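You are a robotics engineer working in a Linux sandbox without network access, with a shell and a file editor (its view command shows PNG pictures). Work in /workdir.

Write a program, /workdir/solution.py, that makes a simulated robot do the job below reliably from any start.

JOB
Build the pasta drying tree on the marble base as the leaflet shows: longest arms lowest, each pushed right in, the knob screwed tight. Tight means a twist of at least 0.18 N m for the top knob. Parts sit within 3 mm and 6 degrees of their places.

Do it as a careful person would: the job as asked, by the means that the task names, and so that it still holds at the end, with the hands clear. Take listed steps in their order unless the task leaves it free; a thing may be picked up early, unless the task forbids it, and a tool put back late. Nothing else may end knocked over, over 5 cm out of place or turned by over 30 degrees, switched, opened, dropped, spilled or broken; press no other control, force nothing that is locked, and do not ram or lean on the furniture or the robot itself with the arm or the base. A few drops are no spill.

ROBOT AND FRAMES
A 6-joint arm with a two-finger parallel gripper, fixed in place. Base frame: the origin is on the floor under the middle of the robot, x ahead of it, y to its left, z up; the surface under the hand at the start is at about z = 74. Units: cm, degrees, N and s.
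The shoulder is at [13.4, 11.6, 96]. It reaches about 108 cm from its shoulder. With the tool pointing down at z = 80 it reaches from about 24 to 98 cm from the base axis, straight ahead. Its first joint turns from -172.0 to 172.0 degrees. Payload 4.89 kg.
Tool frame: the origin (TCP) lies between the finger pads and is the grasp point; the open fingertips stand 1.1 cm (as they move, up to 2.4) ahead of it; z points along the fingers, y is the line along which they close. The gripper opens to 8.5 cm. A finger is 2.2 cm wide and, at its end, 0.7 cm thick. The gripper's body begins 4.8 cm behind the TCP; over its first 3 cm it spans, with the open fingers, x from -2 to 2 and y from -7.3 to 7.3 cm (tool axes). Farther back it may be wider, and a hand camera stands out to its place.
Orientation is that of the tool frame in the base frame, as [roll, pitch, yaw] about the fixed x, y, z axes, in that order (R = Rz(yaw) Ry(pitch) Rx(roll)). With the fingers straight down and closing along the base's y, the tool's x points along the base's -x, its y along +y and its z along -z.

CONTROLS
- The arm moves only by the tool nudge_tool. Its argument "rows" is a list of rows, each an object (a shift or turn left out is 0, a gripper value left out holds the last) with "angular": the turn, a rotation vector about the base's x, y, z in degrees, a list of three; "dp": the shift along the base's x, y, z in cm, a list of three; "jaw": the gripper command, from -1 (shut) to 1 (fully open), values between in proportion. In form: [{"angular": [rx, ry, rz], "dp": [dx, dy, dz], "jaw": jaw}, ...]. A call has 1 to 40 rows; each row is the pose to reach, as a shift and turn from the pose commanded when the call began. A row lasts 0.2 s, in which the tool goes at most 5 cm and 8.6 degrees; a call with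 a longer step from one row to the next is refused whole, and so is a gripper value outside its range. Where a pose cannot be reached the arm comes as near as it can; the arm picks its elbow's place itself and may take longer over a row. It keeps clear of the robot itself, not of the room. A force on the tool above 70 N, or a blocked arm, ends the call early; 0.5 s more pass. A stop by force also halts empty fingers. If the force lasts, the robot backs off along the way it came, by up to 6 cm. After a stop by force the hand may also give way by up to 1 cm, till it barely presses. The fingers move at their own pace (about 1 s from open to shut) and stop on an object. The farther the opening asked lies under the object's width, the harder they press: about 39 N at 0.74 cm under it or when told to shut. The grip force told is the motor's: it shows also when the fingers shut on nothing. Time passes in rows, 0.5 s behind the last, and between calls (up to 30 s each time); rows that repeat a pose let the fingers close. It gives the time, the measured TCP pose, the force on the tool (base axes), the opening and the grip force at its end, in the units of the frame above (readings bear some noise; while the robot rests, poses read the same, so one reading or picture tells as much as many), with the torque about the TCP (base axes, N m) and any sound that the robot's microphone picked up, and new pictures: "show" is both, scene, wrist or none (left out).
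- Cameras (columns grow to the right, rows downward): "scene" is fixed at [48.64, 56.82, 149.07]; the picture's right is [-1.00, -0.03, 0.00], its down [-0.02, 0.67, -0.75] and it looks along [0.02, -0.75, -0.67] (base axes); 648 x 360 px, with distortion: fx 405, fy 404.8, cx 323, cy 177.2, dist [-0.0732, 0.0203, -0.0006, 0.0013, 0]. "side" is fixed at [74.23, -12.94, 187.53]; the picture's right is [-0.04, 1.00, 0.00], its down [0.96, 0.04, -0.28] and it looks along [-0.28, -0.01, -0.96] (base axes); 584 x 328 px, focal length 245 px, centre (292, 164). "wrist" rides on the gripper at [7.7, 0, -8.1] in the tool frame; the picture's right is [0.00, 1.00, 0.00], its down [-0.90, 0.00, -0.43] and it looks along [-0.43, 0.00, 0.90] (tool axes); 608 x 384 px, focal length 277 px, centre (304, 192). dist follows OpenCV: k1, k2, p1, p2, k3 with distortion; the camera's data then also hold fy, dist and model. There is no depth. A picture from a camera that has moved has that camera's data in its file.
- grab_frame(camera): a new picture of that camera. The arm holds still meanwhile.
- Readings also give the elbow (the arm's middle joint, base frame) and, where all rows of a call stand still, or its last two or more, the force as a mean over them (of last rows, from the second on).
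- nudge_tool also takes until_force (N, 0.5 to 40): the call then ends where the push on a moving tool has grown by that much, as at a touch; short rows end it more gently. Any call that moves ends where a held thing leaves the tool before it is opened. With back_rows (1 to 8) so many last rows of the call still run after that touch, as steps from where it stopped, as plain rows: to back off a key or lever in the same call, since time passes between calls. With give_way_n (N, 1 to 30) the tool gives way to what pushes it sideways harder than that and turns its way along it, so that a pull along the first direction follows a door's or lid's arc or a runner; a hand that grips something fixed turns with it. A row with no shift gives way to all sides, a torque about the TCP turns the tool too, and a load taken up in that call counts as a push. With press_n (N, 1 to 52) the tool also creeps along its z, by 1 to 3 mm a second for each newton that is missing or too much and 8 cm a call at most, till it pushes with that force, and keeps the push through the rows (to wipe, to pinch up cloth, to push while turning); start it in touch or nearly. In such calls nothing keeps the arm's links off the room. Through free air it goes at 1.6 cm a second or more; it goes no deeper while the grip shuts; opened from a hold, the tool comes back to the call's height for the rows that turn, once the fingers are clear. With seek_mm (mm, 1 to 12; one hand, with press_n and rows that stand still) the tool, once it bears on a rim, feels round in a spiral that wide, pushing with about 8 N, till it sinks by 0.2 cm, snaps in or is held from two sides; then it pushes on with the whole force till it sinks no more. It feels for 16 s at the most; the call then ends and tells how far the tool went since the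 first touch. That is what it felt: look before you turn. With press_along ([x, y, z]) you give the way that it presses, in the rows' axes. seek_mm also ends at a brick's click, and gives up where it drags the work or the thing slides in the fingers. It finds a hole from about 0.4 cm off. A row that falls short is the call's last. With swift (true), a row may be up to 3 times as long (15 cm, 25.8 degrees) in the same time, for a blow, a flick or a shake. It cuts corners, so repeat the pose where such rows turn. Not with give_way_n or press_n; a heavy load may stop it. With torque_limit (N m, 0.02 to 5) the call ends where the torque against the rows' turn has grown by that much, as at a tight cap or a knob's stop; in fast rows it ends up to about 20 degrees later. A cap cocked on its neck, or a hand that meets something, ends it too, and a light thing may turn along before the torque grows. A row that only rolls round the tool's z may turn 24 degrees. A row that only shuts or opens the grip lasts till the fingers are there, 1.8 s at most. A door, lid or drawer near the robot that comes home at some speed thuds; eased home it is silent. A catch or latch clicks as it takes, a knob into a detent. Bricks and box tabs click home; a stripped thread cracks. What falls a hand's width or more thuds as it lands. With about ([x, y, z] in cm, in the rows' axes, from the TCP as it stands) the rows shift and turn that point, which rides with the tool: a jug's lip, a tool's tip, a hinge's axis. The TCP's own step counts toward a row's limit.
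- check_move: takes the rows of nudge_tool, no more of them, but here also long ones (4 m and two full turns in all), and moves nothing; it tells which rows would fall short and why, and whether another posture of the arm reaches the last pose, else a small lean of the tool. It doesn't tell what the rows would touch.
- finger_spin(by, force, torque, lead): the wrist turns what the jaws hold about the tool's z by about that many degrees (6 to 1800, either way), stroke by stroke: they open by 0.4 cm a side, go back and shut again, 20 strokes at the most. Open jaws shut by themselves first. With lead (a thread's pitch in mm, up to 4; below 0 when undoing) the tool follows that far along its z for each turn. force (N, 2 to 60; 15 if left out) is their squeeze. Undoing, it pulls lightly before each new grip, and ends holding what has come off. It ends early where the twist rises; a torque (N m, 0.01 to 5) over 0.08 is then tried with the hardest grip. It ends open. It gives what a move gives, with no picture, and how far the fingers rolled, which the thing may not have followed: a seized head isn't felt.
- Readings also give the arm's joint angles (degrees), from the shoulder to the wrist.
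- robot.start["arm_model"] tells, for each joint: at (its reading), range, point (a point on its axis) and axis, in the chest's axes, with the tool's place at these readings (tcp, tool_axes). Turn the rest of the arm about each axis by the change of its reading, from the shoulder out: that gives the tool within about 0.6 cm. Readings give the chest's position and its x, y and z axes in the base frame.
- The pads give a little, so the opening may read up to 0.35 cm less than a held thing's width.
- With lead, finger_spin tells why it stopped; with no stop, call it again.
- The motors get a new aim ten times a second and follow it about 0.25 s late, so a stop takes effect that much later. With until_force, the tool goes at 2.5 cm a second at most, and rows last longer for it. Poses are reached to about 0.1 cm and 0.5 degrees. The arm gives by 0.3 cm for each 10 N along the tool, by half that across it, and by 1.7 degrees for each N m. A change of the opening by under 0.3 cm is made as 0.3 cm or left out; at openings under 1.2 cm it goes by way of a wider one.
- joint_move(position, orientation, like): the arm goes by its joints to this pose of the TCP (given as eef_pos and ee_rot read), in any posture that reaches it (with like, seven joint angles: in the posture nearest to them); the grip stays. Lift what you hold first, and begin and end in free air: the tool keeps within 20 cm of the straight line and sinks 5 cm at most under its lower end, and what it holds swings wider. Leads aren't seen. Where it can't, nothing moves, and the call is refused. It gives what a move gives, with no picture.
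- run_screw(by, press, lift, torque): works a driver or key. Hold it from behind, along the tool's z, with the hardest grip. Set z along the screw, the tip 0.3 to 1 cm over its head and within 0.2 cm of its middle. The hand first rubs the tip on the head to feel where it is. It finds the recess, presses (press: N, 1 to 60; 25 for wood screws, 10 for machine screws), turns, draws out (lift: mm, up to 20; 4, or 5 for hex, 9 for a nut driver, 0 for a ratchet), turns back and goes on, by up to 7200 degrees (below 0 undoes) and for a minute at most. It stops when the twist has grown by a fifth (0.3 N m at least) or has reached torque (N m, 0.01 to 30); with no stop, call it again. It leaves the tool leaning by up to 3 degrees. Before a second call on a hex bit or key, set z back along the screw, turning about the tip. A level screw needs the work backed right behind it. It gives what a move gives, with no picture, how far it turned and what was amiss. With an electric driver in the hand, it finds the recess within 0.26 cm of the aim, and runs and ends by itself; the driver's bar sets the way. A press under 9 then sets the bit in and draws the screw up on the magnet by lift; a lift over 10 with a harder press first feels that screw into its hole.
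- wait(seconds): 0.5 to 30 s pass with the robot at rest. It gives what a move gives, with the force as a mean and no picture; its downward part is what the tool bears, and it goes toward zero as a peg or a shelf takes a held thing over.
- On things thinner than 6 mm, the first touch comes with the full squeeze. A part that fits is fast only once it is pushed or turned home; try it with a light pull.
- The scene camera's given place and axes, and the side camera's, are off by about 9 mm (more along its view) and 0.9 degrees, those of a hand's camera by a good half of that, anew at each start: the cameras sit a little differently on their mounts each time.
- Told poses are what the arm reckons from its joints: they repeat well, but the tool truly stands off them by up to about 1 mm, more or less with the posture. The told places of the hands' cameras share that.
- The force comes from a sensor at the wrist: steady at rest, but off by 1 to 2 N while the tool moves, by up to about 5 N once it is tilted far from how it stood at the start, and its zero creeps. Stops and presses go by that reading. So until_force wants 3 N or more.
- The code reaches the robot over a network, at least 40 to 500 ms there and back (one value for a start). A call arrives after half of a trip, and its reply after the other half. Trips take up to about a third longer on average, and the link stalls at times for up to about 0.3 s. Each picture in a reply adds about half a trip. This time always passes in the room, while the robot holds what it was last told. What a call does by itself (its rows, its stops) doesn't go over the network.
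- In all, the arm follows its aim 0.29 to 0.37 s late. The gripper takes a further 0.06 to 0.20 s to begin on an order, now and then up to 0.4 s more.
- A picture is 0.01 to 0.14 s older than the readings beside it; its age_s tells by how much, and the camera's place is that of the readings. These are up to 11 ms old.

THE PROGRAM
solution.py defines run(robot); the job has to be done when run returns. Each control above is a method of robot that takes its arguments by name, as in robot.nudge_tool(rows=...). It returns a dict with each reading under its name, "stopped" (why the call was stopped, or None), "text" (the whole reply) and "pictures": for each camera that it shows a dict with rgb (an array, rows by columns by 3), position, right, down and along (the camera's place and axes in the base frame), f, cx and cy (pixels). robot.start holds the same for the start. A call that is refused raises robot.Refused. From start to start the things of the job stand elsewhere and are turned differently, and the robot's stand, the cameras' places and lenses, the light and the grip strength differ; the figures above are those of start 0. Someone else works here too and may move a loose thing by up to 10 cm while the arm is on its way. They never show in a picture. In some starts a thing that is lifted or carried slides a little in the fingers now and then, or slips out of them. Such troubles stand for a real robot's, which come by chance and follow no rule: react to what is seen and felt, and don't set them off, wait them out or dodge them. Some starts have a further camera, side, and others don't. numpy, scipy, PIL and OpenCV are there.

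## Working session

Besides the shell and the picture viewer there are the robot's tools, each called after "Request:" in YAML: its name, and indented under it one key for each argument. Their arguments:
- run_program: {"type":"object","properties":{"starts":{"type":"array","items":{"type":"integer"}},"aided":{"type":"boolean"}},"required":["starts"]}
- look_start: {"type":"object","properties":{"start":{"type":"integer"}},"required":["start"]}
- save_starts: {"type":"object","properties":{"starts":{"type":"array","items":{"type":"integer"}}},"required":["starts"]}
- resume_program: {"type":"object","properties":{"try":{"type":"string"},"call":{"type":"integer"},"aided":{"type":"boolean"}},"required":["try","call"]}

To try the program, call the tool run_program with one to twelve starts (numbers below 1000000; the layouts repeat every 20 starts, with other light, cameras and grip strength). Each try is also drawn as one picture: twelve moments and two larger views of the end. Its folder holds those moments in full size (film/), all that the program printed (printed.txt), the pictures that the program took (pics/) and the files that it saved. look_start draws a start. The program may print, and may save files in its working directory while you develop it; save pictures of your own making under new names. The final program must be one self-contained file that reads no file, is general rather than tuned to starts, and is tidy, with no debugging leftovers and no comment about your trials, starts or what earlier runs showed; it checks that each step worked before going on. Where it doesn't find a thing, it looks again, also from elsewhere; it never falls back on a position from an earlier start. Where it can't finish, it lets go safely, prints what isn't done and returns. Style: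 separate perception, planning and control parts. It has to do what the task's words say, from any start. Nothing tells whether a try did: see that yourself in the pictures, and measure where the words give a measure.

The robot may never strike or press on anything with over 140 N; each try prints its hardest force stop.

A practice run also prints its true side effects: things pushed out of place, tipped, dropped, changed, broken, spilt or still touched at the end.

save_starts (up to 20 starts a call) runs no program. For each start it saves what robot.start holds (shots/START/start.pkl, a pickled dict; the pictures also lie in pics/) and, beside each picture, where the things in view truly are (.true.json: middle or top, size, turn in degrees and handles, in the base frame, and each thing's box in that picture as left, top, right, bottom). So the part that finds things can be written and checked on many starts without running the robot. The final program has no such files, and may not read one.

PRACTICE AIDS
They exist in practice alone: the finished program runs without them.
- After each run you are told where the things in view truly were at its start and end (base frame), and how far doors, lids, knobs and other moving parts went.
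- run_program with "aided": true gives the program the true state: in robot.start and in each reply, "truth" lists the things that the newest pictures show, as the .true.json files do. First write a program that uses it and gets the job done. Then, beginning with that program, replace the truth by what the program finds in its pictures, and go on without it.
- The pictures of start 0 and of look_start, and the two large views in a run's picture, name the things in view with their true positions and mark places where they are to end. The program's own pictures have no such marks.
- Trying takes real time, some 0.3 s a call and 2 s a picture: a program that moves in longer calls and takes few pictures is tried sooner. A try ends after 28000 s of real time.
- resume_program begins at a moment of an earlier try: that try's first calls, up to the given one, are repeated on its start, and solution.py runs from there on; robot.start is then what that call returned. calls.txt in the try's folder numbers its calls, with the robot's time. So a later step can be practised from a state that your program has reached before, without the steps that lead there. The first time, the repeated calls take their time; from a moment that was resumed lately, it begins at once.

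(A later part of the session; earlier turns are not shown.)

Request:
run_program:
  starts: [1000,1001,1002,1003,1004,1005,1006,1007,1008,1009,1010,1011]

```text
start 1000: the program ran to its end; ended at 1032 s after 394 calls; force stops 0; side effects: none; picture: runs/034_start1000/film.png
truly, at the start (base frame, cm): marble base middle [57.3, -23.8, 88.0], turned -136.0 degrees; long sleeve middle [15.4, -61.5, 79.0], turned -179.0 degrees; pale hub middle [75.7, -11.9, 75.2], turned 151.0 degrees; long arm middle [77.2, 9.7, 76.1], turned -60.0 degrees; long arm middle [28.3, -35.0, 76.1], turned -18.0 degrees; long arm middle [66.1, 3.3, 76.1], turned -60.0 degrees; long arm middle [26.3, -41.1, 76.1], turned -18.0 degrees; short sleeve middle [23.6, -58.0, 75.8], turned 81.0 degrees; dark hub middle [51.0, -9.3, 75.2], turned -33.0 degrees; medium arm middle [71.6, 6.5, 76.1], turned -60.0 degrees; medium arm middle [24.3, -47.1, 76.1], turned -18.0 degrees; medium arm middle [29.4, -32.0, 76.1], turned -18.0 degrees; medium arm middle [68.9, 4.9, 76.1], turned -60.0 degrees; short sleeve middle [62.0, -40.6, 75.8], turned 151.0 degrees; pale hub middle [94.3, -18.7, 75.2], turned -37.0 degrees; short arm middle [63.3, 1.7, 76.1], turned -60.0 degrees
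truly, at the end (base frame, cm): marble base middle [57.2, -23.8, 88.0], turned -136.0 degrees; long sleeve middle [57.3, -23.7, 81.4], turned -126.0 degrees; pale hub middle [57.3, -23.7, 99.6], turned -2.0 degrees; long arm middle [66.1, -24.0, 87.3], turned -1.0 degrees; long arm middle [57.0, -32.6, 87.3], turned -92.0 degrees; long arm middle [57.5, -14.9, 87.3], turned -92.0 degrees; long arm middle [48.5, -23.6, 87.3], turned 179.0 degrees; short sleeve middle [57.3, -23.8, 96.6], turned 28.0 degrees; dark hub middle [57.3, -23.8, 93.6], turned -46.0 degrees; medium arm middle [52.0, -28.9, 93.4], turned -136.0 degrees; medium arm middle [52.2, -18.5, 93.4], turned 134.0 degrees; medium arm middle [62.6, -18.7, 93.4], turned 44.0 degrees; medium arm middle [62.3, -29.1, 93.4], turned -46.0 degrees; short sleeve middle [57.3, -23.7, 90.6], turned 89.0 degrees; pale hub middle [57.3, -23.8, 87.6], turned 179.0 degrees; short arm middle [57.4, -17.9, 99.4], turned -91.0 degrees
The tree is built and its knob is tight.

start 1001: the program ran to its end; ended at 1234 s after 493 calls; force stops 0; side effects: none; picture: runs/034_start1001/film.png
truly, at the start (base frame, cm): marble base middle [65.1, -32.1, 88.0], turned 149.0 degrees; long sleeve middle [31.1, -83.1, 79.0], turned 92.0 degrees; pale hub middle [90.6, -31.7, 75.2], turned 87.0 degrees; long arm middle [83.0, -1.9, 76.1], turned -41.0 degrees; long arm middle [38.1, -55.7, 76.1], turned -17.0 degrees; long arm middle [74.6, -11.6, 76.1], turned -41.0 degrees; long arm middle [36.3, -61.8, 76.1], turned -17.0 degrees; short sleeve middle [17.9, -65.2, 75.8], turned 139.0 degrees; dark hub middle [73.2, -47.1, 75.2], turned -13.0 degrees; medium arm middle [78.8, -6.8, 76.1],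 turned -41.0 degrees; medium arm middle [34.4, -67.9, 76.1], turned -17.0 degrees; medium arm middle [39.1, -52.6, 76.1], turned -17.0 degrees; medium arm middle [76.7, -9.2, 76.1], turned -41.0 degrees; short sleeve middle [57.6, -45.1, 75.8], turned 44.0 degrees; pale hub middle [90.0, 3.5, 75.2], turned -125.0 degrees; short arm middle [72.5, -14.0, 76.1], turned -41.0 degrees
truly, at the end (base frame, cm): marble base middle [65.1, -32.0, 88.0], turned 149.0 degrees; long sleeve middle [65.1, -32.0, 81.4], turned 137.0 degrees; pale hub middle [65.1, -32.0, 87.6], turned 104.0 degrees; long arm middle [62.7, -23.5, 87.3], turned -74.0 degrees; long arm middle [73.6, -29.7, 87.3], turned 15.0 degrees; long arm middle [56.5, -34.0, 87.3], turned 13.0 degrees; long arm middle [67.3, -40.6, 87.3], turned 105.0 degrees; short sleeve middle [65.1, -32.0, 96.6], turned -167.0 degrees; dark hub middle [65.1, -32.0, 93.6], turned 59.0 degrees; medium arm middle [58.9, -28.1, 93.4], turned 147.0 degrees; medium arm middle [71.4, -35.7, 93.4], turned 150.0 degrees; medium arm middle [61.4, -38.4, 93.4], turned -120.0 degrees; medium arm middle [68.8, -25.7, 93.4], turned 60.0 degrees; short sleeve middle [65.1, -32.1, 90.6], turned 51.0 degrees; pale hub middle [65.1, -32.0, 99.6], turned -166.0 degrees; short arm middle [63.6, -26.4, 99.4], turned -75.0 degrees
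Setback: the short arm is not in the hand.
Setback: the short arm is not in the hand.
Not done: a medium arm may not be right in.

start 1002: the program ran to its end; ended at 1157 s after 426 calls; force stops 0; side effects: none; picture: runs/034_start1002/film.png
truly, at the start (base frame, cm): marble base middle [71.6, -30.3, 88.0], turned -135.0 degrees; long sleeve middle [46.4, -40.3, 79.0], turned -40.0 degrees; pale hub middle [108.6, -26.9, 75.2], turned 55.0 degrees; long arm middle [94.3, -7.5, 76.1], turned -56.0 degrees; long arm middle [36.7, -49.6, 76.1], turned -47.0 degrees; long arm middle [83.7, -14.7, 76.1], turned -56.0 degrees; long arm middle [32.0, -53.9, 76.1], turned -47.0 degrees; short sleeve middle [54.3, -37.6, 75.8], turned 22.0 degrees; dark hub middle [95.9, -33.4, 75.2], turned 108.0 degrees; medium arm middle [89.0, -11.1, 76.1], turned -56.0 degrees; medium arm middle [27.3, -58.3, 76.1], turned -47.0 degrees; medium arm middle [39.1, -47.4, 76.1], turned -47.0 degrees; medium arm middle [86.4, -12.9, 76.1], turned -56.0 degrees; short sleeve middle [40.4, -36.6, 75.8], turned -27.0 degrees; pale hub middle [97.8, 7.4, 75.2], turned 127.0 degrees; short arm middle [81.1, -16.5, 76.1], turned -56.0 degrees
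truly, at the end (base frame, cm): marble base middle [71.6, -30.3, 88.0], turned -135.0 degrees; long sleeve middle [71.6, -30.3, 81.4], turned -53.0 degrees; pale hub middle [71.6, -30.2, 99.6], turned 0.0 degrees; long arm middle [71.2, -21.4, 87.3], turned -87.0 degrees; long arm middle [71.8, -39.0, 87.3], turned 92.0 degrees; long arm middle [62.8, -30.5, 87.3], turned 1.0 degrees; long arm middle [80.4, -30.3, 87.3], turned -1.0 degrees; short sleeve middle [71.6, -30.3, 90.6], turned 43.0 degrees; dark hub middle [71.6, -30.3, 93.6], turned 47.0 degrees; medium arm middle [66.4, -25.1, 93.4], turned -45.0 degrees; medium arm middle [77.0, -35.2, 93.4], turned -42.0 degrees; medium arm middle [66.6, -35.6, 93.4], turned 47.0 degrees; medium arm middle [76.7, -25.0, 93.4], turned -134.0 degrees; short sleeve middle [71.6, -30.3, 96.6], turned -175.0 degrees; pale hub middle [71.6, -30.2, 87.6], turned 91.0 degrees; short arm middle [77.4, -30.1, 99.4], turned -179.0 degrees
The tree is built and its knob is tight.

start 1003: the program ran to its end; ended at 1082 s after 407 calls; force stops 0; side effects: none; picture: runs/034_start1003/film.png
truly, at the start (base frame, cm): marble base middle [56.2, -53.2, 88.0], turned 145.0 degrees; long sleeve middle [13.7, -78.0, 79.0], turned 46.0 degrees; pale hub middle [60.4, -34.9, 75.2], turned 140.0 degrees; long arm middle [93.0, -20.2, 76.1], turned -61.0 degrees; long arm middle [31.9, -57.9, 76.1], turned -31.0 degrees; long arm middle [81.8, -26.4, 76.1], turned -61.0 degrees; long arm middle [28.5, -63.4, 76.1], turned -31.0 degrees; short sleeve middle [30.0, -87.7, 75.8], turned -58.0 degrees; dark hub middle [82.5, -50.7, 75.2], turned -37.0 degrees; medium arm middle [87.4, -23.3, 76.1], turned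 -61.0 degrees; medium arm middle [25.2, -68.9, 76.1], turned -31.0 degrees; medium arm middle [33.5, -55.2, 76.1], turned -31.0 degrees; medium arm middle [84.6, -24.9, 76.1], turned -61.0 degrees; short sleeve middle [22.2, -87.7, 75.8], turned 120.0 degrees; pale hub middle [93.4, -34.5, 75.2], turned -124.0 degrees; short arm middle [79.0, -27.9, 76.1], turned -61.0 degrees
truly, at the end (base frame, cm): marble base middle [56.2, -53.2, 88.0], turned 145.0 degrees; long sleeve middle [56.2, -53.2, 81.4], turned 97.0 degrees; pale hub middle [56.2, -53.2, 99.6], turned 100.0 degrees; long arm middle [54.5, -44.5, 87.3], turned -79.0 degrees; long arm middle [47.5, -54.6, 87.3], turned -171.0 degrees; long arm middle [57.9, -61.8, 87.3], turned -78.0 degrees; long arm middle [64.8, -51.5, 87.3], turned 12.0 degrees; short sleeve middle [56.2, -53.2, 90.6], turned 14.0 degrees; dark hub middle [56.2, -53.2, 93.6], turned -35.0 degrees; medium arm middle [62.3, -57.3, 93.4], turned -34.0 degrees; medium arm middle [60.4, -47.2, 93.4], turned 55.0 degrees; medium arm middle [50.2, -49.0, 93.4], turned -35.0 degrees; medium arm middle [52.0, -59.2, 93.4], turned 55.0 degrees; short sleeve middle [56.2, -53.2, 96.6], turned 168.0 degrees; pale hub middle [56.2, -53.2, 87.6], turned -80.0 degrees; short arm middle [55.2, -47.4, 99.4], turned -80.0 degrees
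The tree is built and its knob is tight.

start 1004: the program ran to its end; ended at 1159 s after 407 calls; force stops 0; side effects: none; picture: runs/034_start1004/film.png
truly, at the start (base frame, cm): marble base middle [49.9, -26.9, 88.0], turned -123.0 degrees; long sleeve middle [37.1, -36.7, 79.0], turned 55.0 degrees; pale hub middle [56.3, -9.6, 75.2], turned 27.0 degrees; long arm middle [71.2, 9.0, 76.1], turned -47.0 degrees; long arm middle [26.7, -45.6, 76.1], turned -35.0 degrees; long arm middle [61.8, 0.3, 76.1], turned -47.0 degrees; long arm middle [23.0, -50.8, 76.1], turned -35.0 degrees; short sleeve middle [4.7, -53.2, 75.8], turned 134.0 degrees; dark hub middle [83.1, 1.8, 75.2], turned -174.0 degrees; medium arm middle [66.5, 4.7, 76.1], turned -47.0 degrees; medium arm middle [19.3, -56.1, 76.1], turned -35.0 degrees; medium arm middle [28.6, -43.0, 76.1], turned -35.0 degrees; medium arm middle [64.1, 2.5, 76.1], turned -47.0 degrees; short sleeve middle [30.8, -29.6, 75.8], turned -151.0 degrees; pale hub middle [76.2, 15.5, 75.2], turned -34.0 degrees; short arm middle [59.4, -1.8, 76.1], turned -47.0 degrees
truly, at the end (base frame, cm): marble base middle [49.9, -26.9, 88.0], turned -123.0 degrees; long sleeve middle [49.9, -27.0, 81.4], turned 58.0 degrees; pale hub middle [49.9, -26.9, 99.6], turned 11.0 degrees; long arm middle [58.6, -25.3, 87.3], turned 11.0 degrees; long arm middle [48.3, -18.3, 87.3], turned 100.0 degrees; long arm middle [51.7, -35.6, 87.3], turned -78.0 degrees; long arm middle [41.3, -28.6, 87.3], turned -169.0 degrees; short sleeve middle [49.9, -26.9, 90.6], turned 76.0 degrees; dark hub middle [49.9, -26.9, 93.6], turned -125.0 degrees; medium arm middle [44.1, -22.5, 93.4], turned 143.0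 degrees; medium arm middle [54.2, -21.0, 93.4], turned 55.0 degrees; medium arm middle [55.8, -31.2, 93.4], turned -36.0 degrees; medium arm middle [45.6, -32.9, 93.4], turned -126.0 degrees; short sleeve middle [49.9, -26.9, 96.6], turned -103.0 degrees; pale hub middle [49.9, -26.9, 87.6], turned 12.0 degrees; short arm middle [48.8, -21.2, 99.4], turned -79.0 degrees
The tree is built and its knob is tight.

start 1005: the program ran to its end; ended at 1244 s after 413 calls; force stops 0; side effects: none; picture: runs/034_start1005/film.png
truly, at the start (base frame, cm): marble base middle [61.9, -34.3, 88.0], turned -146.0 degrees; long sleeve middle [41.3, -70.0, 79.0], turned 74.0 degrees; pale hub middle [71.7, -19.4, 75.2], turned 22.0 degrees; long arm middle [102.5, -8.4, 76.1], turned -73.0 degrees; long arm middle [42.3, -46.8, 76.1], turned -43.0 degrees; long arm middle [90.2, -12.1, 76.1], turned -73.0 degrees; long arm middle [37.9, -51.6, 76.1], turned -43.0 degrees; short sleeve middle [52.8, -59.9, 75.8], turned 114.0 degrees; dark hub middle [89.7, -29.4, 75.2], turned 165.0 degrees; medium arm middle [96.3, -10.2, 76.1], turned -73.0 degrees; medium arm middle [33.6, -56.3, 76.1], turned -43.0 degrees; medium arm middle [44.4, -44.5, 76.1], turned -43.0 degrees; medium arm middle [93.3, -11.1, 76.1], turned -73.0 degrees; short sleeve middle [70.6, -47.5, 75.8], turned -137.0 degrees; pale hub middle [109.5, 0.0, 75.2], turned 62.0 degrees; short arm middle [87.1, -13.0, 76.1], turned -73.0 degrees
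truly, at the end (base frame, cm): marble base middle [61.9, -34.3, 88.0], turned -146.0 degrees; long sleeve middle [61.9, -34.3, 81.4], turned 101.0 degrees; pale hub middle [61.9, -34.3, 99.6], turned 169.0 degrees; long arm middle [53.3, -32.5, 87.3], turned -12.0 degrees; long arm middle [60.0, -42.9, 87.3], turned -103.0 degrees; long arm middle [70.6, -35.9, 87.3], turned 169.0 degrees; long arm middle [63.6, -25.6, 87.3], turned 79.0 degrees; short sleeve middle [61.9, -34.3, 90.6], turned 133.0 degrees; dark hub middle [61.9, -34.2, 93.6], turned 124.0 degrees; medium arm middle [66.0, -40.3, 93.4], turned 123.0 degrees; medium arm middle [55.8, -38.2, 93.4], turned -147.0 degrees; medium arm middle [68.0, -30.2, 93.4], turned 33.0 degrees; medium arm middle [57.9, -28.1, 93.4], turned -56.0 degrees; short sleeve middle [61.9, -34.3, 96.6], turned 52.0 degrees; pale hub middle [61.9, -34.3, 87.6], turned 169.0 degrees; short arm middle [63.0, -28.6, 99.4], turned -101.0 degrees
The tree is built and its knob is tight.

start 1006: the program ran to its end; ended at 1821 s after 764 calls; force stops 0; side effects: none; picture: runs/034_start1006/film.png
truly, at the start (base frame, cm): marble base middle [49.3, -45.4, 88.0], turned -41.0 degrees; long sleeve middle [35.2, -51.4, 79.0], turned -93.0 degrees; pale hub middle [65.3, -38.3, 75.2], turned -34.0 degrees; long arm middle [83.9, -22.4, 76.1], turned -62.0 degrees; long arm middle [30.3, -63.3, 76.1], turned -33.0 degrees; long arm middle [72.6, -28.4, 76.1], turned -62.0 degrees; long arm middle [26.8, -68.7, 76.1], turned -33.0 degrees; short sleeve middle [32.2, -83.5, 75.8], turned -77.0 degrees; dark hub middle [69.2, -47.6, 75.2], turned -10.0 degrees; medium arm middle [78.2, -25.4,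 76.1], turned -62.0 degrees; medium arm middle [23.3, -74.0, 76.1], turned -33.0 degrees; medium arm middle [32.1, -60.7, 76.1], turned -33.0 degrees; medium arm middle [75.4, -26.9, 76.1], turned -62.0 degrees; short sleeve middle [24.3, -90.0, 75.8], turned 160.0 degrees; pale hub middle [100.7, -25.8, 75.2], turned 98.0 degrees; short arm middle [69.8, -29.9, 76.1], turned -62.0 degrees
truly, at the end (base frame, cm): marble base middle [49.3, -45.4, 88.0], turned -41.0 degrees; long sleeve middle [49.2, -45.5, 81.4], turned -90.0 degrees; pale hub middle [49.3, -45.5, 99.6], turned -176.0 degrees; long arm middle [48.8, -36.6, 87.3], turned -87.0 degrees; long arm middle [58.1, -44.8, 87.3], turned 4.0 degrees; long arm middle [50.0, -54.2, 87.3], turned -85.0 degrees; long arm middle [40.5, -45.7, 87.3], turned -178.0 degrees; short sleeve middle [49.3, -45.4, 96.6], turned -20.0 degrees; dark hub middle [49.3, -45.4, 93.6], turned -40.0 degrees; medium arm middle [55.0, -50.1, 93.4], turned -39.0 degrees; medium arm middle [43.6, -40.8, 93.4], turned 140.0 degrees; medium arm middle [44.5, -51.0, 93.4], turned -131.0 degrees; medium arm middle [54.0, -39.8, 93.4], turned 50.0 degrees; short sleeve middle [49.3, -45.4, 90.6], turned -177.0 degrees; pale hub middle [49.3, -45.4, 87.6], turned 93.0 degrees; short arm middle [55.1, -44.9, 99.4], turned 6.0 degrees
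Setback: the pose is out of reach.
Setback: the pose is out of reach.
Setback: the pose is out of reach.
Setback: the pose is out of reach.
Setback: the pose is out of reach.
Setback: the pose is out of reach.
Setback: the short arm is not in its socket.
Setback: no short arm was found within reach.
Setback: no short arm was found within reach.
Setback: no short arm was found within reach.
Setback: no short arm was found within reach.
Setback: no short arm was found within reach.
Setback: no short arm was found within reach.
Not done: a short arm is not built in; a long arm may not be right in; a long arm may not be right in; a long arm may not be right in; a long arm may not be right in; a medium arm may not be right in; a medium arm may not be right in; a medium arm may not be right in; a medium arm may not be right in; a short arm may not be right in; a short arm may not be right in; a short arm may not be right in; a short arm may not be right in.

start 1007: the program ran to its end; ended at 1066 s after 396 calls; force stops 0; side effects: none; picture: runs/034_start1007/film.png
truly, at the start (base frame, cm): marble base middle [49.7, -38.0, 88.0], turned 33.0 degrees; long sleeve middle [30.1, -75.1, 79.0], turned 71.0 degrees; pale hub middle [68.7, -23.8, 75.2], turned -95.0 degrees; long arm middle [83.3, -3.0, 76.1], turned -37.0 degrees; long arm middle [32.7, -48.2, 76.1], turned -40.0 degrees; long arm middle [75.5, -13.2, 76.1], turned -37.0 degrees; long arm middle [28.6, -53.2, 76.1], turned -40.0 degrees; short sleeve middle [35.9, -65.6, 75.8], turned -156.0 degrees; dark hub middle [68.4, -50.0, 75.2], turned 41.0 degrees; medium arm middle [79.4, -8.1, 76.1], turned -37.0 degrees; medium arm middle [24.5, -58.1, 76.1], turned -40.0 degrees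; medium arm middle [34.7, -45.8, 76.1], turned -40.0 degrees; medium arm middle [77.5, -10.7, 76.1], turned -37.0 degrees; short sleeve middle [17.4, -63.5, 75.8], turned 151.0 degrees; pale hub middle [82.3, -43.1, 75.2], turned 46.0 degrees; short arm middle [73.6, -15.8, 76.1], turned -37.0 degrees
truly, at the end (base frame, cm): marble base middle [49.7, -38.0, 88.0], turned 33.0 degrees; long sleeve middle [49.7, -38.0, 81.4], turned 140.0 degrees; pale hub middle [49.7, -38.1, 99.6], turned -102.0 degrees; long arm middle [51.3, -29.4, 87.3], turned -100.0 degrees; long arm middle [47.9, -46.7, 87.3], turned -102.0 degrees; long arm middle [41.1, -36.2, 87.3], turned 168.0 degrees; long arm middle [58.3, -39.9, 87.3], turned -12.0 degrees; short sleeve middle [49.7, -38.1, 90.6], turned -158.0 degrees; dark hub middle [49.7, -38.1, 93.6], turned 122.0 degrees; medium arm middle [45.7, -31.9, 93.4], turned 122.0 degrees; medium arm middle [43.6, -42.1, 93.4], turned -146.0 degrees; medium arm middle [53.6, -44.2, 93.4], turned -58.0 degrees; medium arm middle [55.9, -34.2, 93.4], turned 32.0 degrees; short sleeve middle [49.7, -38.1, 96.6], turned 108.0 degrees; pale hub middle [49.7, -38.1, 87.6], turned 168.0 degrees; short arm middle [50.9, -32.4, 99.4], turned 77.0 degrees
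The tree is built and its knob is tight.

start 1008: the program ran to its end; ended at 1218 s after 420 calls; force stops 0; side effects: none; picture: runs/034_start1008/film.png
truly, at the start (base frame, cm): marble base middle [49.8, -35.8, 88.0], turned -148.0 degrees; long sleeve middle [33.3, -67.1, 79.0], turned 144.0 degrees; pale hub middle [75.0, -29.8, 75.2], turned -8.0 degrees; long arm middle [86.6, -1.7, 76.1], turned -56.0 degrees; long arm middle [28.1, -50.0, 76.1], turned -41.0 degrees; long arm middle [75.9, -8.8, 76.1], turned -56.0 degrees; long arm middle [24.0, -54.9, 76.1], turned -41.0 degrees; short sleeve middle [44.6, -62.1, 75.8], turned -26.0 degrees; dark hub middle [64.4, -21.2, 75.2], turned 54.0 degrees; medium arm middle [81.2, -5.3, 76.1], turned -56.0 degrees; medium arm middle [19.8, -59.7, 76.1], turned -41.0 degrees; medium arm middle [30.2, -47.6, 76.1], turned -41.0 degrees; medium arm middle [78.6, -7.1, 76.1], turned -56.0 degrees; short sleeve middle [58.1, -48.9, 75.8], turned 133.0 degrees; pale hub middle [86.8, -25.2, 75.2], turned 176.0 degrees; short arm middle [73.3, -10.6, 76.1], turned -56.0 degrees
truly, at the end (base frame, cm): marble base middle [49.8, -35.8, 88.0], turned -148.0 degrees; long sleeve middle [49.8, -35.8, 81.4], turned -157.0 degrees; pale hub middle [49.8, -35.8, 99.6], turned -104.0 degrees; long arm middle [58.5, -37.7, 87.3], turned 168.0 degrees; long arm middle [47.9, -44.4, 87.3], turned -103.0 degrees; long arm middle [41.3, -33.8, 87.3], turned 167.0 degrees; long arm middle [51.9, -27.3, 87.3], turned 76.0 degrees; short sleeve middle [49.8, -35.9, 90.6], turned 34.0 degrees; dark hub middle [49.8, -35.8, 93.6], turned 32.0 degrees; medium arm middle [45.8, -29.7, 93.4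], turned -56.0 degrees; medium arm middle [56.0, -31.9, 93.4], turned 32.0 degrees; medium arm middle [43.6, -39.7, 93.4], turned -148.0 degrees; medium arm middle [53.7, -42.1, 93.4], turned -58.0 degrees; short sleeve middle [49.8, -35.8, 96.6], turned 126.0 degrees; pale hub middle [49.8, -35.8, 87.6], turned 167.0 degrees; short arm middle [51.2, -30.2, 99.4], turned -103.0 degrees
The tree is built and its knob is tight.

start 1009: the program ran to its end; ended at 2172 s after 752 calls; force stops 0; side effects: none; picture: runs/034_start1009/film.png
truly, at the start (base frame, cm): marble base middle [59.6, -39.4, 88.0], turned 124.0 degrees; long sleeve middle [12.8, -71.3, 79.0], turned -53.0 degrees; pale hub middle [44.6, -31.3, 75.2], turned -152.0 degrees; long arm middle [80.6, -4.2, 76.1], turned -46.0 degrees; long arm middle [31.5, -54.9, 76.1], turned -49.0 degrees; long arm middle [71.4, -13.1, 76.1], turned -46.0 degrees; long arm middle [26.7, -59.1, 76.1], turned -49.0 degrees; short sleeve middle [44.4, -55.7, 75.8], turned 175.0 degrees; dark hub middle [79.6, -23.5, 75.2], turned -123.0 degrees; medium arm middle [76.0, -8.6, 76.1], turned -46.0 degrees; medium arm middle [21.9, -63.3, 76.1], turned -49.0 degrees; medium arm middle [34.0, -52.8, 76.1], turned -49.0 degrees; medium arm middle [73.7, -10.9, 76.1], turned -46.0 degrees; short sleeve middle [36.6, -38.1, 75.8], turned -66.0 degrees; pale hub middle [73.6, -30.9, 75.2], turned -75.0 degrees; short arm middle [69.1, -15.3, 76.1], turned -46.0 degrees
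truly, at the end (base frame, cm): marble base middle [59.6, -39.4, 88.0], turned 124.0 degrees; long sleeve middle [59.5, -39.4, 81.4], turned -5.0 degrees; pale hub middle [59.5, -39.4, 99.6], turned 169.0 degrees; long arm middle [61.3, -30.7, 87.3], turned -102.0 degrees; long arm middle [68.2, -41.1, 87.3], turned 169.0 degrees; long arm middle [57.6, -48.0, 87.3], turned -103.0 degrees; long arm middle [50.9, -37.6, 87.3], turned 168.0 degrees; short sleeve middle [59.5, -39.4, 90.6], turned 152.0 degrees; dark hub middle [59.6, -39.4, 93.6], turned -145.0 degrees; medium arm middle [63.8, -45.9, 93.3], turned 122.0 degrees; medium arm middle [55.3, -33.5, 93.4], turned 126.0 degrees; medium arm middle [65.6, -35.3, 93.4], turned 33.0 degrees; medium arm middle [53.6, -43.6, 93.4], turned -145.0 degrees; short sleeve middle [59.5, -39.4, 96.6], turned -104.0 degrees; pale hub middle [59.5, -39.4, 87.6], turned -101.0 degrees; short arm middle [60.7, -33.7, 99.4], turned -102.0 degrees
Setback: the knob is not in the hand.
Setback: the pose is out of reach.
Setback: the knob is not where it was.
Setback: the short arm is not where it was.
Setback: the pose is out of reach.
Setback: the pose is out of reach.
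Setback: the pose is out of reach.
Setback: the pose is out of reach.
Setback: the pose is out of reach.
Setback: the pose is out of reach.
Setback: the pose is out of reach.
Setback: the pose is out of reach.
Not done: a long arm may not be right in; a long arm may not be right in; a long arm may not be right in; a long arm may not be right in; a medium arm may not be right in; a medium arm may not be right in; a medium arm may not be right in; a medium arm may not be right in; a short arm may not be right in; a short arm may not be right in; a short arm may not be right in; a short arm may not be right in.

start 1010: the program ran to its end; ended at 1641 s after 616 calls; force stops 0; side effects: none; picture: runs/034_start1010/film.png
truly, at the start (base frame, cm): marble base middle [52.4, -46.9, 88.0], turned -29.0 degrees; long sleeve middle [34.0, -50.3, 79.0], turned -130.0 degrees; pale hub middle [79.2, -59.3, 75.2], turned -155.0 degrees; long arm middle [88.5, -8.9, 76.1], turned -37.0 degrees; long arm middle [31.6, -62.9, 76.1], turned -32.0 degrees; long arm middle [80.7, -19.1, 76.1], turned -37.0 degrees; long arm middle [28.2, -68.3, 76.1], turned -32.0 degrees; short sleeve middle [48.3, -65.9, 75.8], turned -158.0 degrees; dark hub middle [67.9, -29.4, 75.2], turned -180.0 degrees; medium arm middle [84.6, -14.0, 76.1], turned -37.0 degrees; medium arm middle [24.8, -73.7, 76.1], turned -32.0 degrees; medium arm middle [33.3, -60.2, 76.1], turned -32.0 degrees; medium arm middle [82.7, -16.5, 76.1], turned -37.0 degrees; short sleeve middle [38.0, -80.0, 75.8], turned -61.0 degrees; pale hub middle [88.6, -31.1, 75.2], turned 75.0 degrees; short arm middle [78.8, -21.6, 76.1], turned -37.0 degrees
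truly, at the end (base frame, cm): marble base middle [52.4, -46.9, 88.0], turned -29.0 degrees; long sleeve middle [52.4, -46.9, 81.4], turned -109.0 degrees; pale hub middle [52.4, -46.9, 87.6], turned -164.0 degrees; long arm middle [50.0, -38.4, 87.3], turned -74.0 degrees; long arm middle [60.9, -44.5, 87.3], turned 16.0 degrees; long arm middle [54.8, -55.3, 87.3], turned -74.0 degrees; long arm middle [43.9, -49.2, 87.3], turned -165.0 degrees; short sleeve middle [52.4, -46.9, 96.6], turned -178.0 degrees; dark hub middle [52.4, -46.9, 93.6], turned 150.0 degrees; medium arm middle [46.0, -43.3, 93.3], turned -30.0 degrees; medium arm middle [56.0, -40.6, 93.3], turned 60.0 degrees; medium arm middle [48.8, -53.3, 93.3], turned -119.0 degrees; medium arm middle [58.7, -50.5, 93.3], turned -30.0 degrees; short sleeve middle [52.4, -46.9, 90.6], turned -2.0 degrees; pale hub middle [52.4, -46.9, 99.6], turned 16.0 degrees; short arm middle [54.1, -52.4, 99.5], turned -73.0 degrees
Setback: the pale hub does not sit where it belongs.
Setback: no knob was found within reach.
Setback: the knob is not in the hand.
Setback: no knob was found within reach.
Setback: no knob was found within reach.
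Setback: no knob was found within reach.
Setback: no knob was found within reach.
Setback: no knob was found within reach.
Setback: no knob was found within reach.
Not done: a knob is not built in; the knob is not tight.

start 1011: the program ran to its end; ended at 1330 s after 528 calls; force stops 0; side effects: none; picture: runs/034_start1011/film.png
truly, at the start (base frame, cm): marble base middle [65.7, -29.7, 88.0], turned 46.0 degrees; long sleeve middle [56.0, -38.4, 79.0], turned 73.0 degrees; pale hub middle [90.6, -24.1, 75.2], turned 146.0 degrees; long arm middle [80.8, -3.9, 76.1], turned -19.0 degrees; long arm middle [40.3, -51.4, 76.1], turned -50.0 degrees; long arm middle [76.7, -16.0, 76.1], turned -19.0 degrees; long arm middle [35.4, -55.6, 76.1], turned -50.0 degrees; short sleeve middle [45.6, -41.7, 75.8], turned 175.0 degrees; dark hub middle [82.9, -42.8, 75.2], turned 66.0 degrees; medium arm middle [78.8, -10.0, 76.1], turned -19.0 degrees; medium arm middle [30.5, -59.7, 76.1], turned -50.0 degrees; medium arm middle [42.7, -49.4, 76.1], turned -50.0 degrees; medium arm middle [77.8, -13.0, 76.1], turned -19.0 degrees; short sleeve middle [75.5, -39.4, 75.8], turned 120.0 degrees; pale hub middle [105.5, -0.9, 75.2], turned 7.0 degrees; short arm middle [75.7, -19.1, 76.1], turned -19.0 degrees
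truly, at the end (base frame, cm): marble base middle [65.8, -29.7, 88.0], turned 46.0 degrees; long sleeve middle [65.8, -29.7, 81.4], turned 58.0 degrees; pale hub middle [65.7, -29.7, 99.6], turned 90.0 degrees; long arm middle [74.6, -29.8, 87.3], turned 0.0 degrees; long arm middle [57.0, -30.0, 87.3], turned 2.0 degrees; long arm middle [66.0, -38.6, 87.3], turned -89.0 degrees; long arm middle [65.7, -20.9, 87.3], turned 90.0 degrees; short sleeve middle [65.8, -29.7, 96.6], turned -155.0 degrees; dark hub middle [65.8, -29.7, 93.6], turned -44.0 degrees; medium arm middle [70.9, -35.0, 93.4], turned -46.0 degrees; medium arm middle [60.6, -24.5, 93.4], turned 134.0 degrees; medium arm middle [60.6, -35.0, 93.4], turned -135.0 degrees; medium arm middle [70.9, -24.5, 93.4], turned 46.0 degrees; short sleeve middle [65.8, -29.7, 90.6], turned 155.0 degrees; pale hub middle [65.8, -29.8, 87.6], turned 1.0 degrees; short arm middle [71.6, -29.6, 99.4], turned -178.0 degrees
Setback: the long sleeve does not sit where it belongs.
The tree is built and its knob is tight.
```

```bash
cd /workdir; cat lc.py; cat lg.py; python lc.py 034_start1006 | cut -c1-220 | tail -60
```

```text
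from lg import *
def compact(r):
    L=getlog(r);N=notes(r);line='';out=[]
    def flush():
        nonlocal line
        if line: out.append(line)
        line=''
    ev=sorted([(c,1,i,(name,args,res)) for i,(c,name,args,res) in enumerate(N)]+[(i,0,0,x) for i,x in enumerate(L) if i])
    for c,t,_,e in ev:
        if t==0:
            n,k,x=e
            if 'refused' in x: line+=' REFUSED'
            elif n=='finger_spin': line+=f" spin[{x['fingers rolled']:.0f} {(x['stopped'] or '')[:60]}]"
            elif k.get('until_force')==3: line+='.'
            elif k.get('seek_mm'): line+=' SEEK'
            elif x['stopped'] and 'changed by as much' not in x['stopped']: line+=f" STOP{c}[{x['stopped'][:60]}]"
            continue
        name,args,res=e
        if name in('>step','>explore','>inspect','>put_down'): flush();line=f"{c} {L[c][2].get('time_s',0):.0f}s {name[1:]} {args[0] if name=='>step' else ''}"
        elif name[0]=='!': line+=f' !!{c}:{args}'
        elif name=='fit_held':
            o=offset(args[0][1],res) if res is not None else np.full(6,9.);line+=f" H({f3(o[:3])},{o[4]:.1f})"
        elif name=='fit_resting':
            o=offset(args[0][0][2],res[1])
            if np.linalg.norm(o[:3])>.3 or np.nanmin(res[2][:2])<.7: line+=f" L({f3(o[:3],1)}|{f3(res[2],1)})"
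        elif name in('fit_hub','fit_on_rod'):
            o=offset(args[0][0]['rod']@args[0][1][2],res[1]);line+=f" F({f3(o[:3])},{o[5]:.1f}|{f3(res[2][1:],1)})"
        elif name in('<probe','<find_hole'): line+=' x' if res is None else f' P{res:.2f}'
        elif name=='plan_rescue': line+=' RESCUE' if res else ' norescue'
        elif name=='<seen_lack': line+=' S-' if res is None else f' S{res:.2f}'
        elif name=='<push_on': line+=f' PUSH{res:.2f}'
        elif name=='<push_home' and not res: line+=' DOUBT'
        elif name=='<slide_down' and not res: line+=' UNFELT'
        elif name in('find_parts','find_fallen'): line+=f' {len(res)}/{len(args[0][1])}'
    flush();out.append(f'end {len(L)} calls {L[-1][2].get("time_s",0):.0f}s')
    return out
if __name__=='__main__':
    for r in sys.argv[1:]:
        print('==',r)
        for l in compact(r): print(l)
from env import *
def notes(r): return pickle.load(open(f'/workdir/runs/{r}/notes.pkl','rb'))
def f3(v,n=2): return ' '.join(f'{x:.{n}f}' for x in np.ravel(v))
def show(r,a=0,b=9999,calls=True):
    L=getlog(r);N=notes(r)
    for i in range(a,min(b+1,len(L))):
        n,k,x=L[i]
        if calls and i:
            o=' '.join(f'{q}={k[q]}' for q in k if q not in('rows','show','press_along'))
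            w=k.get('rows',[{}]);d=w[-1].get('dp',(0,0,0))
            if 'refused' in x: print(i,'REFUSED',x['refused'])
            else: print(i,f"{x['time_s']:.0f}s",'look' if k.get('show') else f"{len(w)}r[{f3(d,1)}] {o}",'@',f3(x['eef_pos']),'F',f3(x['force'],1),f"w{x['grip_width']:.2f}",(x['stopped'] or '')[:70])
        for c,name,args,res in N:
            if c!=i: continue
            if name[0]=='!': print('   ',name,args)
            elif name[0]=='>':
                if name in('>step','>explore','>inspect'): print('   ',name,args[0] if args else '')
            elif name[0]=='<':
                if name in('<find_hole','<probe','<push_on','<seen_lack','<slide_down','<push_home'): print('   ',name,res)
            elif name=='fit': print('   ',name,args[0][0],f3(offset(args[0][1],res[1])),'|',f3(res[2]))
            elif name=='fit_held': print('   ',name,args[0][0],res is not None and f3(offset(args[0][1],res)))
            elif name in('fit_hub','fit_on_rod','fit_in_socket'): print('   ',name,f3(offset(args[0][0]['rod']@args[0][1][2],res[1])),'|',f3(res[2]))
            elif name=='fit_resting': print('   ',name,f3(offset(args[0][0][2],res[1])),'|',f3(res[2]))
            elif name=='fit_rod': print('   ',name,None if res is None else f3(offset(args[0][0],res)))
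            elif name=='find_parts': print('   ',name,len(res),'of',len(args[0][1]))
            elif name.startswith('plan') and i>31: print('   ',name,res and f"tilt {np.degrees(np.arccos(-(res[2]@res[3])[2,2].clip(-1,1))):.0f} roll {np.degrees(np.arcsin((res[4]@res[3])[2,1])):.0f} cost {res[5]:.1f}")
import functools
@functools.lru_cache
def cam(r):
    c=[x[3]['cam'] for x in notes(r) if x[1][0]=='>'][-1];return HandCamera(*c)
def view(r,i,L=None):
    x=(L or getlog(r))[i][2];v=View(x['pictures']['wrist'],cam(r),x['grip_width']);v.call=i;return v
K={k.name:k for k in LEAFLET_STEPS}
def mksite(d):
    s=Site(Solid(*d['table'][1:]),d['leaflet'],d['rod']);s.loose=[Part(K[p[1]],p[2]) for p in d['loose']];s.built=[Part(K[p[1]],p[2]) for p in d['built']];s.racks=[Solid(*r[1:]) for r in d['racks']];return s
def blob(r,call,name='>step'):
    import base64
    x=[x for x in notes(r) if x[1]==name and x[0]==call][0];return f"_BLOB={base64.b64encode(pickle.dumps(x[3])).decode()!r}\n_ARGS={base64.b64encode(pickle.dumps(x[2])).decode()!r}\n"
if __name__=='__main__': show(sys.argv[1],*map(int,sys.argv[2:]))
== 034_start1006
0 0s explore  19/19 H(0.08 -0.01 -0.00,0.0)
40 99s put_down 
45 109s step long sleeve H(0.09 -0.04 -0.04,-0.0) SEEK F(-0.01 -0.02 0.03,0.0|1.0 0.8)
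64 168s step pale hub H(0.07 -0.00 -0.15,-0.1) F(0.05 0.00 0.04,-1.4|0.8 0.9)
83 216s step long arm H(0.00 0.03 0.05,0.0) F(0.04 0.15 -0.03,0.7|0.9 1.0). P-0.07 S0.05
102 255s step long arm H(0.00 0.04 0.10,0.0) F(0.10 0.13 -0.01,0.3|0.7 0.8). P-0.10 S0.07
120 293s step long arm H(0.10 0.02 0.02,0.8) F(0.12 0.11 0.00,0.2|0.9 1.0).. P0.02 S0.13
141 333s step long arm H(0.00 0.02 0.10,0.0) F(-0.01 0.11 0.05,-1.2|0.8 0.8). P-0.16 S0.03
159 368s step short sleeve H(0.02 -0.02 -0.12,0.0) F(-0.02 0.04 -0.02,-0.0|0.5 0.9)
178 411s step dark hub H(0.09 -0.01 -0.15,-0.0) F(0.03 0.02 -0.02,0.3|0.8 1.0)
197 454s step medium arm H(0.00 0.00 0.07,0.0) F(0.13 0.03 -0.05,-0.1|0.8 0.8). P0.00 S0.10
215 490s step medium arm H(0.00 0.05 0.11,0.0) F(0.04 0.12 -0.06,0.9|0.7 0.8). P0.02 S0.15
233 524s step medium arm H(0.00 0.03 0.04,-0.0) F(0.13 0.07 0.06,-0.4|0.7 0.9). P-0.06 S0.08
251 557s step medium arm H(0.00 0.03 0.10,0.0) F(0.03 0.07 -0.08,-0.2|0.9 0.8). P0.01 S0.08
270 596s step short sleeve H(-0.08 -0.05 -0.09,0.1) F(0.02 -0.01 0.05,-0.0|0.8 1.0)
289 636s step pale hub H(0.05 0.00 -0.02,0.0) F(0.02 -0.05 -0.02,0.0|0.8 nan)
319 698s step short arm H(0.00 0.04 0.11,0.0) F(0.12 0.07 -0.02,-0.4|0.7 0.9). P-0.17 S0.04
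337 734s step short arm H(0.00 0.04 0.10,0.0) F(-0.04 0.09 -0.11,-0.8|0.8 0.8). P-0.03 S0.00
355 769s step short arm H(0.00 0.03 0.01,0.0) F(-0.12 -0.02 0.00,-0.5|0.8 0.8). P-0.11 S-0.00
374 810s step short arm H(0.00 0.02 0.07,0.0) F(0.03 -0.03 -0.03,0.8|0.8 0.9). P0.96 S1.10 !!392:the pose is out of reach
392 844s explore  1/1
409 878s step knob H(-0.09 -0.03 0.00,-0.1). P-0.01 spin[1190 ] spin[900 ] spin[81 the twist at the wrist rose to the torque asked for]
427 1072s inspect  S-0.08 S0.10 S0.25. PUSH0.02 S-0.04 S0.19 S-0.02 S0.17 S-0.07 S0.06 S-0.09 S-0.12 S1.40 !!444:the pose is out of reach
444 1109s explore  0/0
461 1143s inspect  S-0.06 S0.10 S0.22. PUSH0.04 S-0.04 S0.18 S-0.02 S0.16 S-0.07 S0.04 S-0.08 S-0.12 S1.40 !!478:the pose is out of reach
478 1181s explore  0/0
495 1217s inspect  S-0.08 S0.08 S0.22. PUSH0.00 S-0.02 S0.20. PUSH0.00 S-0.04 S0.16 S-0.07 S0.02 S-0.08 S-0.11 S1.40 !!520:the pose is out of reach
520 1269s explore  0/0
537 1302s inspect  S-0.07 S0.09 S0.24. PUSH0.00 S-0.04 S0.21. PUSH0.04 S-0.02 S0.16 S-0.06 S0.04 S-0.07 S-0.11 S1.11 !!562:the pose is out of reach
562 1354s explore  0/0
579 1388s inspect  S-0.10 S0.08 S0.22. PUSH0.02 S-0.03 S0.21. PUSH0.01 S-0.04 S0.16 S-0.06 S0.03 S-0.11 S-0.11 S1.56 !!604:the pose is out of reach
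604 1440s explore  0/0
621 1476s inspect  S-0.09 S0.08 S0.22. PUSH0.00 S-0.05 S0.18 S-0.05 S0.16 S-0.08 S0.03 S-0.08 S-0.13 S- !!644:the short arm is not in its socket
644 1527s explore  0/1 0/1 1/1 norescue
678 1597s step short arm !!678:no short arm was found within reach
678 1597s explore  1/1 norescue
695 1660s step short arm !!695:no short arm was found within reach
695 1660s explore  1/1 norescue
712 1698s step short arm !!712:no short arm was found within reach
712 1698s explore  1/1 norescue
729 1734s step short arm !!729:no short arm was found within reach
729 1734s explore  1/1 norescue
746 1772s step short arm !!746:no short arm was found within reach
746 1772s explore  1/1 norescue
763 1811s step short arm !!763:no short arm was found within reach
end 765 calls 1821s
```

```bash
cd /workdir && python lg.py 034_start1006 374 393 | cut -c1-200; python lc.py 034_start1009 | cut -c1-250 | tail -32; python lc.py 034_start1010 | cut -c1-250 | tail -32;  python lc.py 034_start1001 | cut -c1-250 | tail -14; python lc.py 034_start1011 | cut -c1-250 | head -12
```

```text
374 810s look @ 37.59 -46.52 106.19 F 1.4 1.2 1.4 w2.24 
    fit_in_socket -0.15 0.04 0.01 0.45 3.00 0.09 | 0.76 0.55 nan
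    <seen_lack -0.004988485540671661
    <push_home True
    >step short arm
    plan_part tilt 33 roll 15 cost 2.3
375 815s 20r[-5.4 -23.5 -21.6]  @ 32.15 -70.09 84.55 F -0.1 -1.7 -1.6 w2.24 
376 816s look @ 32.15 -70.08 84.55 F -0.2 -1.6 -1.5 w2.24 
377 818s 3r[-3.2 -3.9 -0.8]  @ 28.98 -73.91 83.75 F 0.1 -2.3 -2.4 w2.24 
378 819s look @ 28.97 -73.91 83.73 F 0.9 -1.9 -2.0 w2.24 
    fit_resting -0.00 0.04 0.02 -0.04 -0.02 -0.00 | 0.99 1.00 nan
379 820s 2r[-1.6 1.0 -2.9]  @ 27.38 -72.91 80.83 F 0.0 -2.2 -1.8 w2.24 
380 822s 7r[-1.6 1.0 -2.9] until_force=7 @ 25.79 -71.94 77.88 F 0.1 -1.9 -1.2 w2.24 
381 824s 1r[0.0 0.0 0.0]  @ 25.80 -71.94 77.88 F 0.2 -1.5 -1.4 w0.97 
382 825s 5r[0.0 0.0 6.0]  @ 25.83 -71.94 83.90 F -0.3 -1.6 -2.5 w0.97 
383 829s 17r[26.6 16.2 17.3]  @ 52.35 -55.66 101.13 F -1.2 1.8 -0.4 w0.97 
384 830s look @ 52.34 -55.67 101.13 F -1.1 1.8 -0.5 w0.97 
385 832s 3r[-5.0 -0.5 0.0]  @ 47.34 -56.17 101.13 F -0.9 1.9 -1.0 w0.97 
386 833s look @ 47.35 -56.16 101.13 F -0.8 1.7 -0.8 w0.97 
    fit_held short arm 0.00 0.02 0.07 -0.10 0.00 -0.00
    fit_hub 0.03 -0.03 -0.03 0.02 0.00 0.80 | nan 0.79 0.90
387 834s 3r[2.6 0.5 0.2]  @ 50.00 -55.67 101.34 F -0.9 1.2 -0.8 w0.97 
388 835s 1r[-0.1 0.5 0.1]  @ 49.91 -55.23 101.41 F -0.8 1.6 -0.7 w0.97 
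389 840s 38r[-0.4 3.8 0.0] until_force=3 @ 49.70 -53.19 101.36 F -0.7 1.2 -1.4 w0.97 stopped in row 23: the force on the tool changed by as much as was ask
    <find_hole 0.9607218867808615
390 841s 1r[0.0 0.0 0.0]  @ 49.70 -53.20 101.36 F -0.3 0.8 -0.9 w2.24 
391 843s 6r[-1.1 -4.0 5.7]  @ 48.65 -57.17 107.09 F -0.3 1.8 -0.5 w2.24 
392 844s look @ 48.66 -57.15 107.05 F -0.8 1.5 -0.8 w2.24 
    fit_in_socket -0.41 -0.04 -1.10 0.00 5.78 -0.08 | 0.93 1.00 nan
    <seen_lack 1.1032109262585337
    !push_on the pose is out of reach
    >explore 
393 849s 20r[-14.0 -29.6 5.8]  @ 34.56 -86.84 112.88 F 2.3 -1.3 1.4 w8.51 
262 720s step medium arm L(-0.0 0.1 0.0|0.9 0.7 nan) H(0.00 0.01 0.02,0.0) F(0.02 0.08 -0.07,0.7|0.8 1.0). P-0.09 S0.02
280 764s step medium arm H(0.00 0.02 0.07,0.0) F(0.01 0.02 -0.07,0.7|1.0 1.0). P-0.08 S-0.02
297 807s step medium arm H(0.00 0.02 0.02,-0.0) F(-0.04 0.06 -0.11,0.6|0.7 0.9).. P0.47 S0.45 !!319:the pose is out of reach
319 856s explore  7/7 L(0.4 -0.0 -0.0|nan 0.5 nan) !!338:the knob is not where it was
338 912s explore  6/7 6/7 7/7 RESCUE H(0.18 0.02 0.01,-0.0)
382 1049s put_down  L(0.7 0.8 -0.5|nan 0.9 nan) H(-0.02 -0.03 -0.00,0.0)
403 1101s put_down 
408 1112s step short sleeve H(0.09 -0.06 -0.07,0.2) F(-0.03 0.08 -0.08,-0.0|0.9 0.8)
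428 1170s step pale hub H(-0.06 -0.45 -0.21,-0.1) UNFELT F(-0.01 0.02 -0.07,0.8|0.9 0.9)
446 1217s step short arm H(-0.00 0.01 -0.03,0.0) F(-0.01 0.01 -0.05,-0.2|0.8 0.9). P-0.08 S-0.01
464 1257s step short arm L(-0.0 -0.3 -0.6|1.0 1.0 nan) H(-0.00 0.04 -0.03,-0.0) F(-0.09 0.09 -0.10,-0.2|0.8 0.8). P-0.07 S-0.06
484 1308s step short arm H(0.00 0.01 0.02,0.0) F(0.04 0.11 -0.13,-0.1|0.8 1.0). P-0.10 S-0.01
502 1350s step short arm L(-0.0 -0.3 -0.5|1.0 0.1 nan) !!506:the short arm is not where it was
506 1358s explore  2/2
524 1400s step short arm H(0.00 0.01 -0.02,0.0) F(-0.06 0.09 -0.12,-0.0|0.9 1.0). P-0.07 S-0.00
542 1454s step knob H(-0.04 -0.03 0.00,-0.2). P-0.01 spin[1100 ] spin[900 ] spin[181 the twist at the wrist rose to the torque asked for]
560 1661s inspect  S-0.00 S0.05 S0.13 S-0.00 S0.04 S0.01 S0.06 S0.43 !!569:the pose is out of reach
569 1686s explore  0/0
586 1726s inspect  S0.00 S0.07 S0.13 S0.00 S0.04 S0.02 S0.05 S0.43 !!595:the pose is out of reach
595 1755s explore  0/0
612 1795s inspect  S0.02 S0.06 S0.13 S0.02 S0.06 S0.02 S0.05 S0.45 !!621:the pose is out of reach
621 1823s explore  0/0
638 1863s inspect  S0.01 S0.06 S0.12 S0.01 S0.05 S0.02 S0.05 S0.44 !!647:the pose is out of reach
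647 1892s explore  0/0
664 1931s inspect  S-0.00 S0.03 S0.13 S-0.00 S0.03 S0.02 S0.05 S0.43 !!673:the pose is out of reach
673 1960s explore  0/0
690 2002s inspect  S0.02 S0.06 S0.15 S0.02 S0.04 S0.02 S0.07 S0.44 !!699:the pose is out of reach
699 2030s explore  0/0
716 2070s inspect  S-0.01 S0.05 S0.13 S-0.00 S0.03 S0.01 S0.06 S0.44 !!725:the pose is out of reach
725 2099s explore  0/0
742 2138s inspect  S0.00 S0.06 S0.15 S-0.01 S0.04 S0.05 S0.06 S0.44 !!751:the pose is out of reach
end 753 calls 2172s
193 496s step short sleeve H(0.05 -0.01 -0.48,-0.1) SEEK F(0.01 0.02 0.03,-0.0|0.8 0.8)
212 551s step dark hub H(0.01 0.00 0.02,0.1) F(0.01 0.00 -0.01,0.5|0.9 1.0)
232 609s step medium arm H(0.00 -0.01 0.01,0.0) F(-0.04 -0.04 -0.07,0.4|0.9 0.9). P-0.03 S0.06
250 654s step medium arm H(0.00 0.00 0.02,0.0) F(0.04 -0.00 -0.06,-0.1|0.9 1.0). P-0.04 S0.03
268 698s step medium arm H(-0.00 0.00 0.02,0.0) F(0.02 0.03 0.01,0.4|0.9 0.9). P-0.06 S0.03
286 741s step medium arm H(-0.00 0.01 0.00,0.0) F(-0.02 0.01 -0.07,0.1|0.9 1.0). P-0.01 S0.02
307 796s step short sleeve H(0.03 0.03 0.01,0.2) SEEK F(-0.01 -0.06 -0.02,-0.0|1.0 0.9)
325 861s step pale hub STOP333[stopped in row 3: the held thing left the tool; the commande] !!333:the pale hub is not in the hand F(0.03 0.01 0.03,-0.0|0.1 0.0) !!336:the pale hub does not sit where it belongs
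336 892s explore  6/6 RESCUE H(-0.01 -0.03 -0.00,-0.0)
362 963s put_down 
367 975s step pale hub H(-0.23 -0.04 -0.25,-0.0) F(-0.04 0.01 -0.06,-0.3|0.9 0.5)
386 1022s step short arm H(0.00 0.00 0.03,0.0) F(-0.02 0.04 -0.10,0.7|0.8 0.9). P-0.06 S0.09
404 1068s step short arm H(0.00 -0.01 0.05,0.0) F(-0.04 0.03 -0.07,0.6|0.8 0.9). P-0.06 S0.04
422 1110s step short arm H(0.00 0.00 -0.00,0.0) F(-0.05 0.02 -0.10,0.9|0.8 1.0). P-0.11 S-0.02
440 1156s step short arm H(0.00 -0.01 0.01,0.0) F(-0.08 0.00 -0.10,1.0|0.9 0.9). P-0.08 S0.04
458 1201s step knob !!458:no knob was found within reach
458 1201s explore  1/1 H(0.05 -0.00 -0.00,-0.0)
483 1267s put_down 
488 1279s step knob STOP495[stopped in row 6: the held thing left the tool; the commande] !!495:the knob is not in the hand
495 1294s explore  0/1 0/1 1/1 norescue
529 1380s step knob !!529:no knob was found within reach
529 1380s explore  1/1 norescue
546 1450s step knob !!546:no knob was found within reach
546 1450s explore  1/1 norescue
563 1495s step knob !!563:no knob was found within reach
563 1495s explore  1/1 norescue
580 1539s step knob !!580:no knob was found within reach
580 1539s explore  1/1 norescue
597 1583s step knob !!597:no knob was found within reach
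597 1583s explore  1/1 norescue
614 1628s step knob !!614:no knob was found within reach
end 617 calls 1641s
254 566s step medium arm H(0.00 0.01 -0.09,0.0) F(-0.10 0.08 0.03,0.0|0.6 nan). P0.09 S0.33. PUSH0.03
281 615s step short sleeve H(0.06 0.01 -0.03,-0.0) F(-0.04 0.01 -0.05,-0.0|0.8 0.9)
300 659s step pale hub H(0.01 -0.02 -0.09,-0.0) F(-0.03 0.01 -0.06,-0.7|0.9 1.0)
319 700s step short arm H(0.00 0.01 -0.05,0.0) F(-0.05 0.00 -0.04,0.2|0.8 0.9). P-0.07 S-0.04
337 733s step short arm STOP346[stopped in row 11: the held thing left the tool; the command] !!346:the short arm is not in the hand
346 750s explore  4/4
363 780s step short arm H(-0.00 0.03 -0.03,-0.0) F(0.07 -0.02 -0.07,-0.2|0.9 1.0). P-0.05 S0.00
381 819s step short arm H(0.00 0.02 -0.04,0.0) F(0.07 0.08 -0.08,-0.0|0.8 1.0). P-0.12 S-0.02
399 853s step short arm L(-0.7 0.0 -0.1|1.0 1.0 nan) STOP413[stopped in row 8: the held thing left the tool; the commande] !!413:the short arm is not in the hand
413 877s explore  1/2 1/2 2/2
447 946s step short arm H(0.00 0.00 0.01,0.0) F(-0.00 0.08 -0.09,0.2|0.9 1.0). P-0.14 S0.02
465 1010s step knob H(-0.02 -0.02 0.00,-0.2). P-0.03 spin[1010 ] spin[900 ] spin[255 the twist at the wrist rose to the torque asked for]
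483 1207s inspect  S-0.02 S0.03 S0.13 S0.02 S0.09 S-0.03 S0.02 S0.21 DOUBT S0.08 S0.02 S-0.04 S0.04
end 494 calls 1234s
== 034_start1011
0 0s explore  19/19 H(0.00 0.00 -0.03,0.0)
42 101s put_down  H(-0.02 -0.00 -0.02,-0.1)
55 131s put_down  H(0.00 -0.01 -0.02,0.0)
70 160s put_down 
75 170s step long sleeve H(0.00 0.00 0.00,0.0) SEEK UNFELT F(0.01 0.01 0.00,0.0|0.2 0.0) !!94:the long sleeve does not sit where it belongs
94 219s explore  18/19 18/19 19/19 H(-0.15 0.01 -0.03,-0.0)
138 351s put_down 
143 360s step long sleeve H(0.25 0.02 -0.03,0.4) F(-0.02 0.04 -0.05,0.0|1.0 0.9)
166 416s step pale hub H(0.07 0.04 -0.06,0.0) F(0.00 -0.05 -0.07,-0.6|0.9 1.0)
187 470s step long arm H(-0.00 -0.00 0.04,0.0) F(0.03 -0.02 -0.06,0.8|0.8 1.0). P-0.04 S0.02
205 506s step long arm H(0.00 -0.02 0.00,-0.0) F(0.00 0.04 0.03,0.5|0.9 1.0). P-0.10 S-0.06
```

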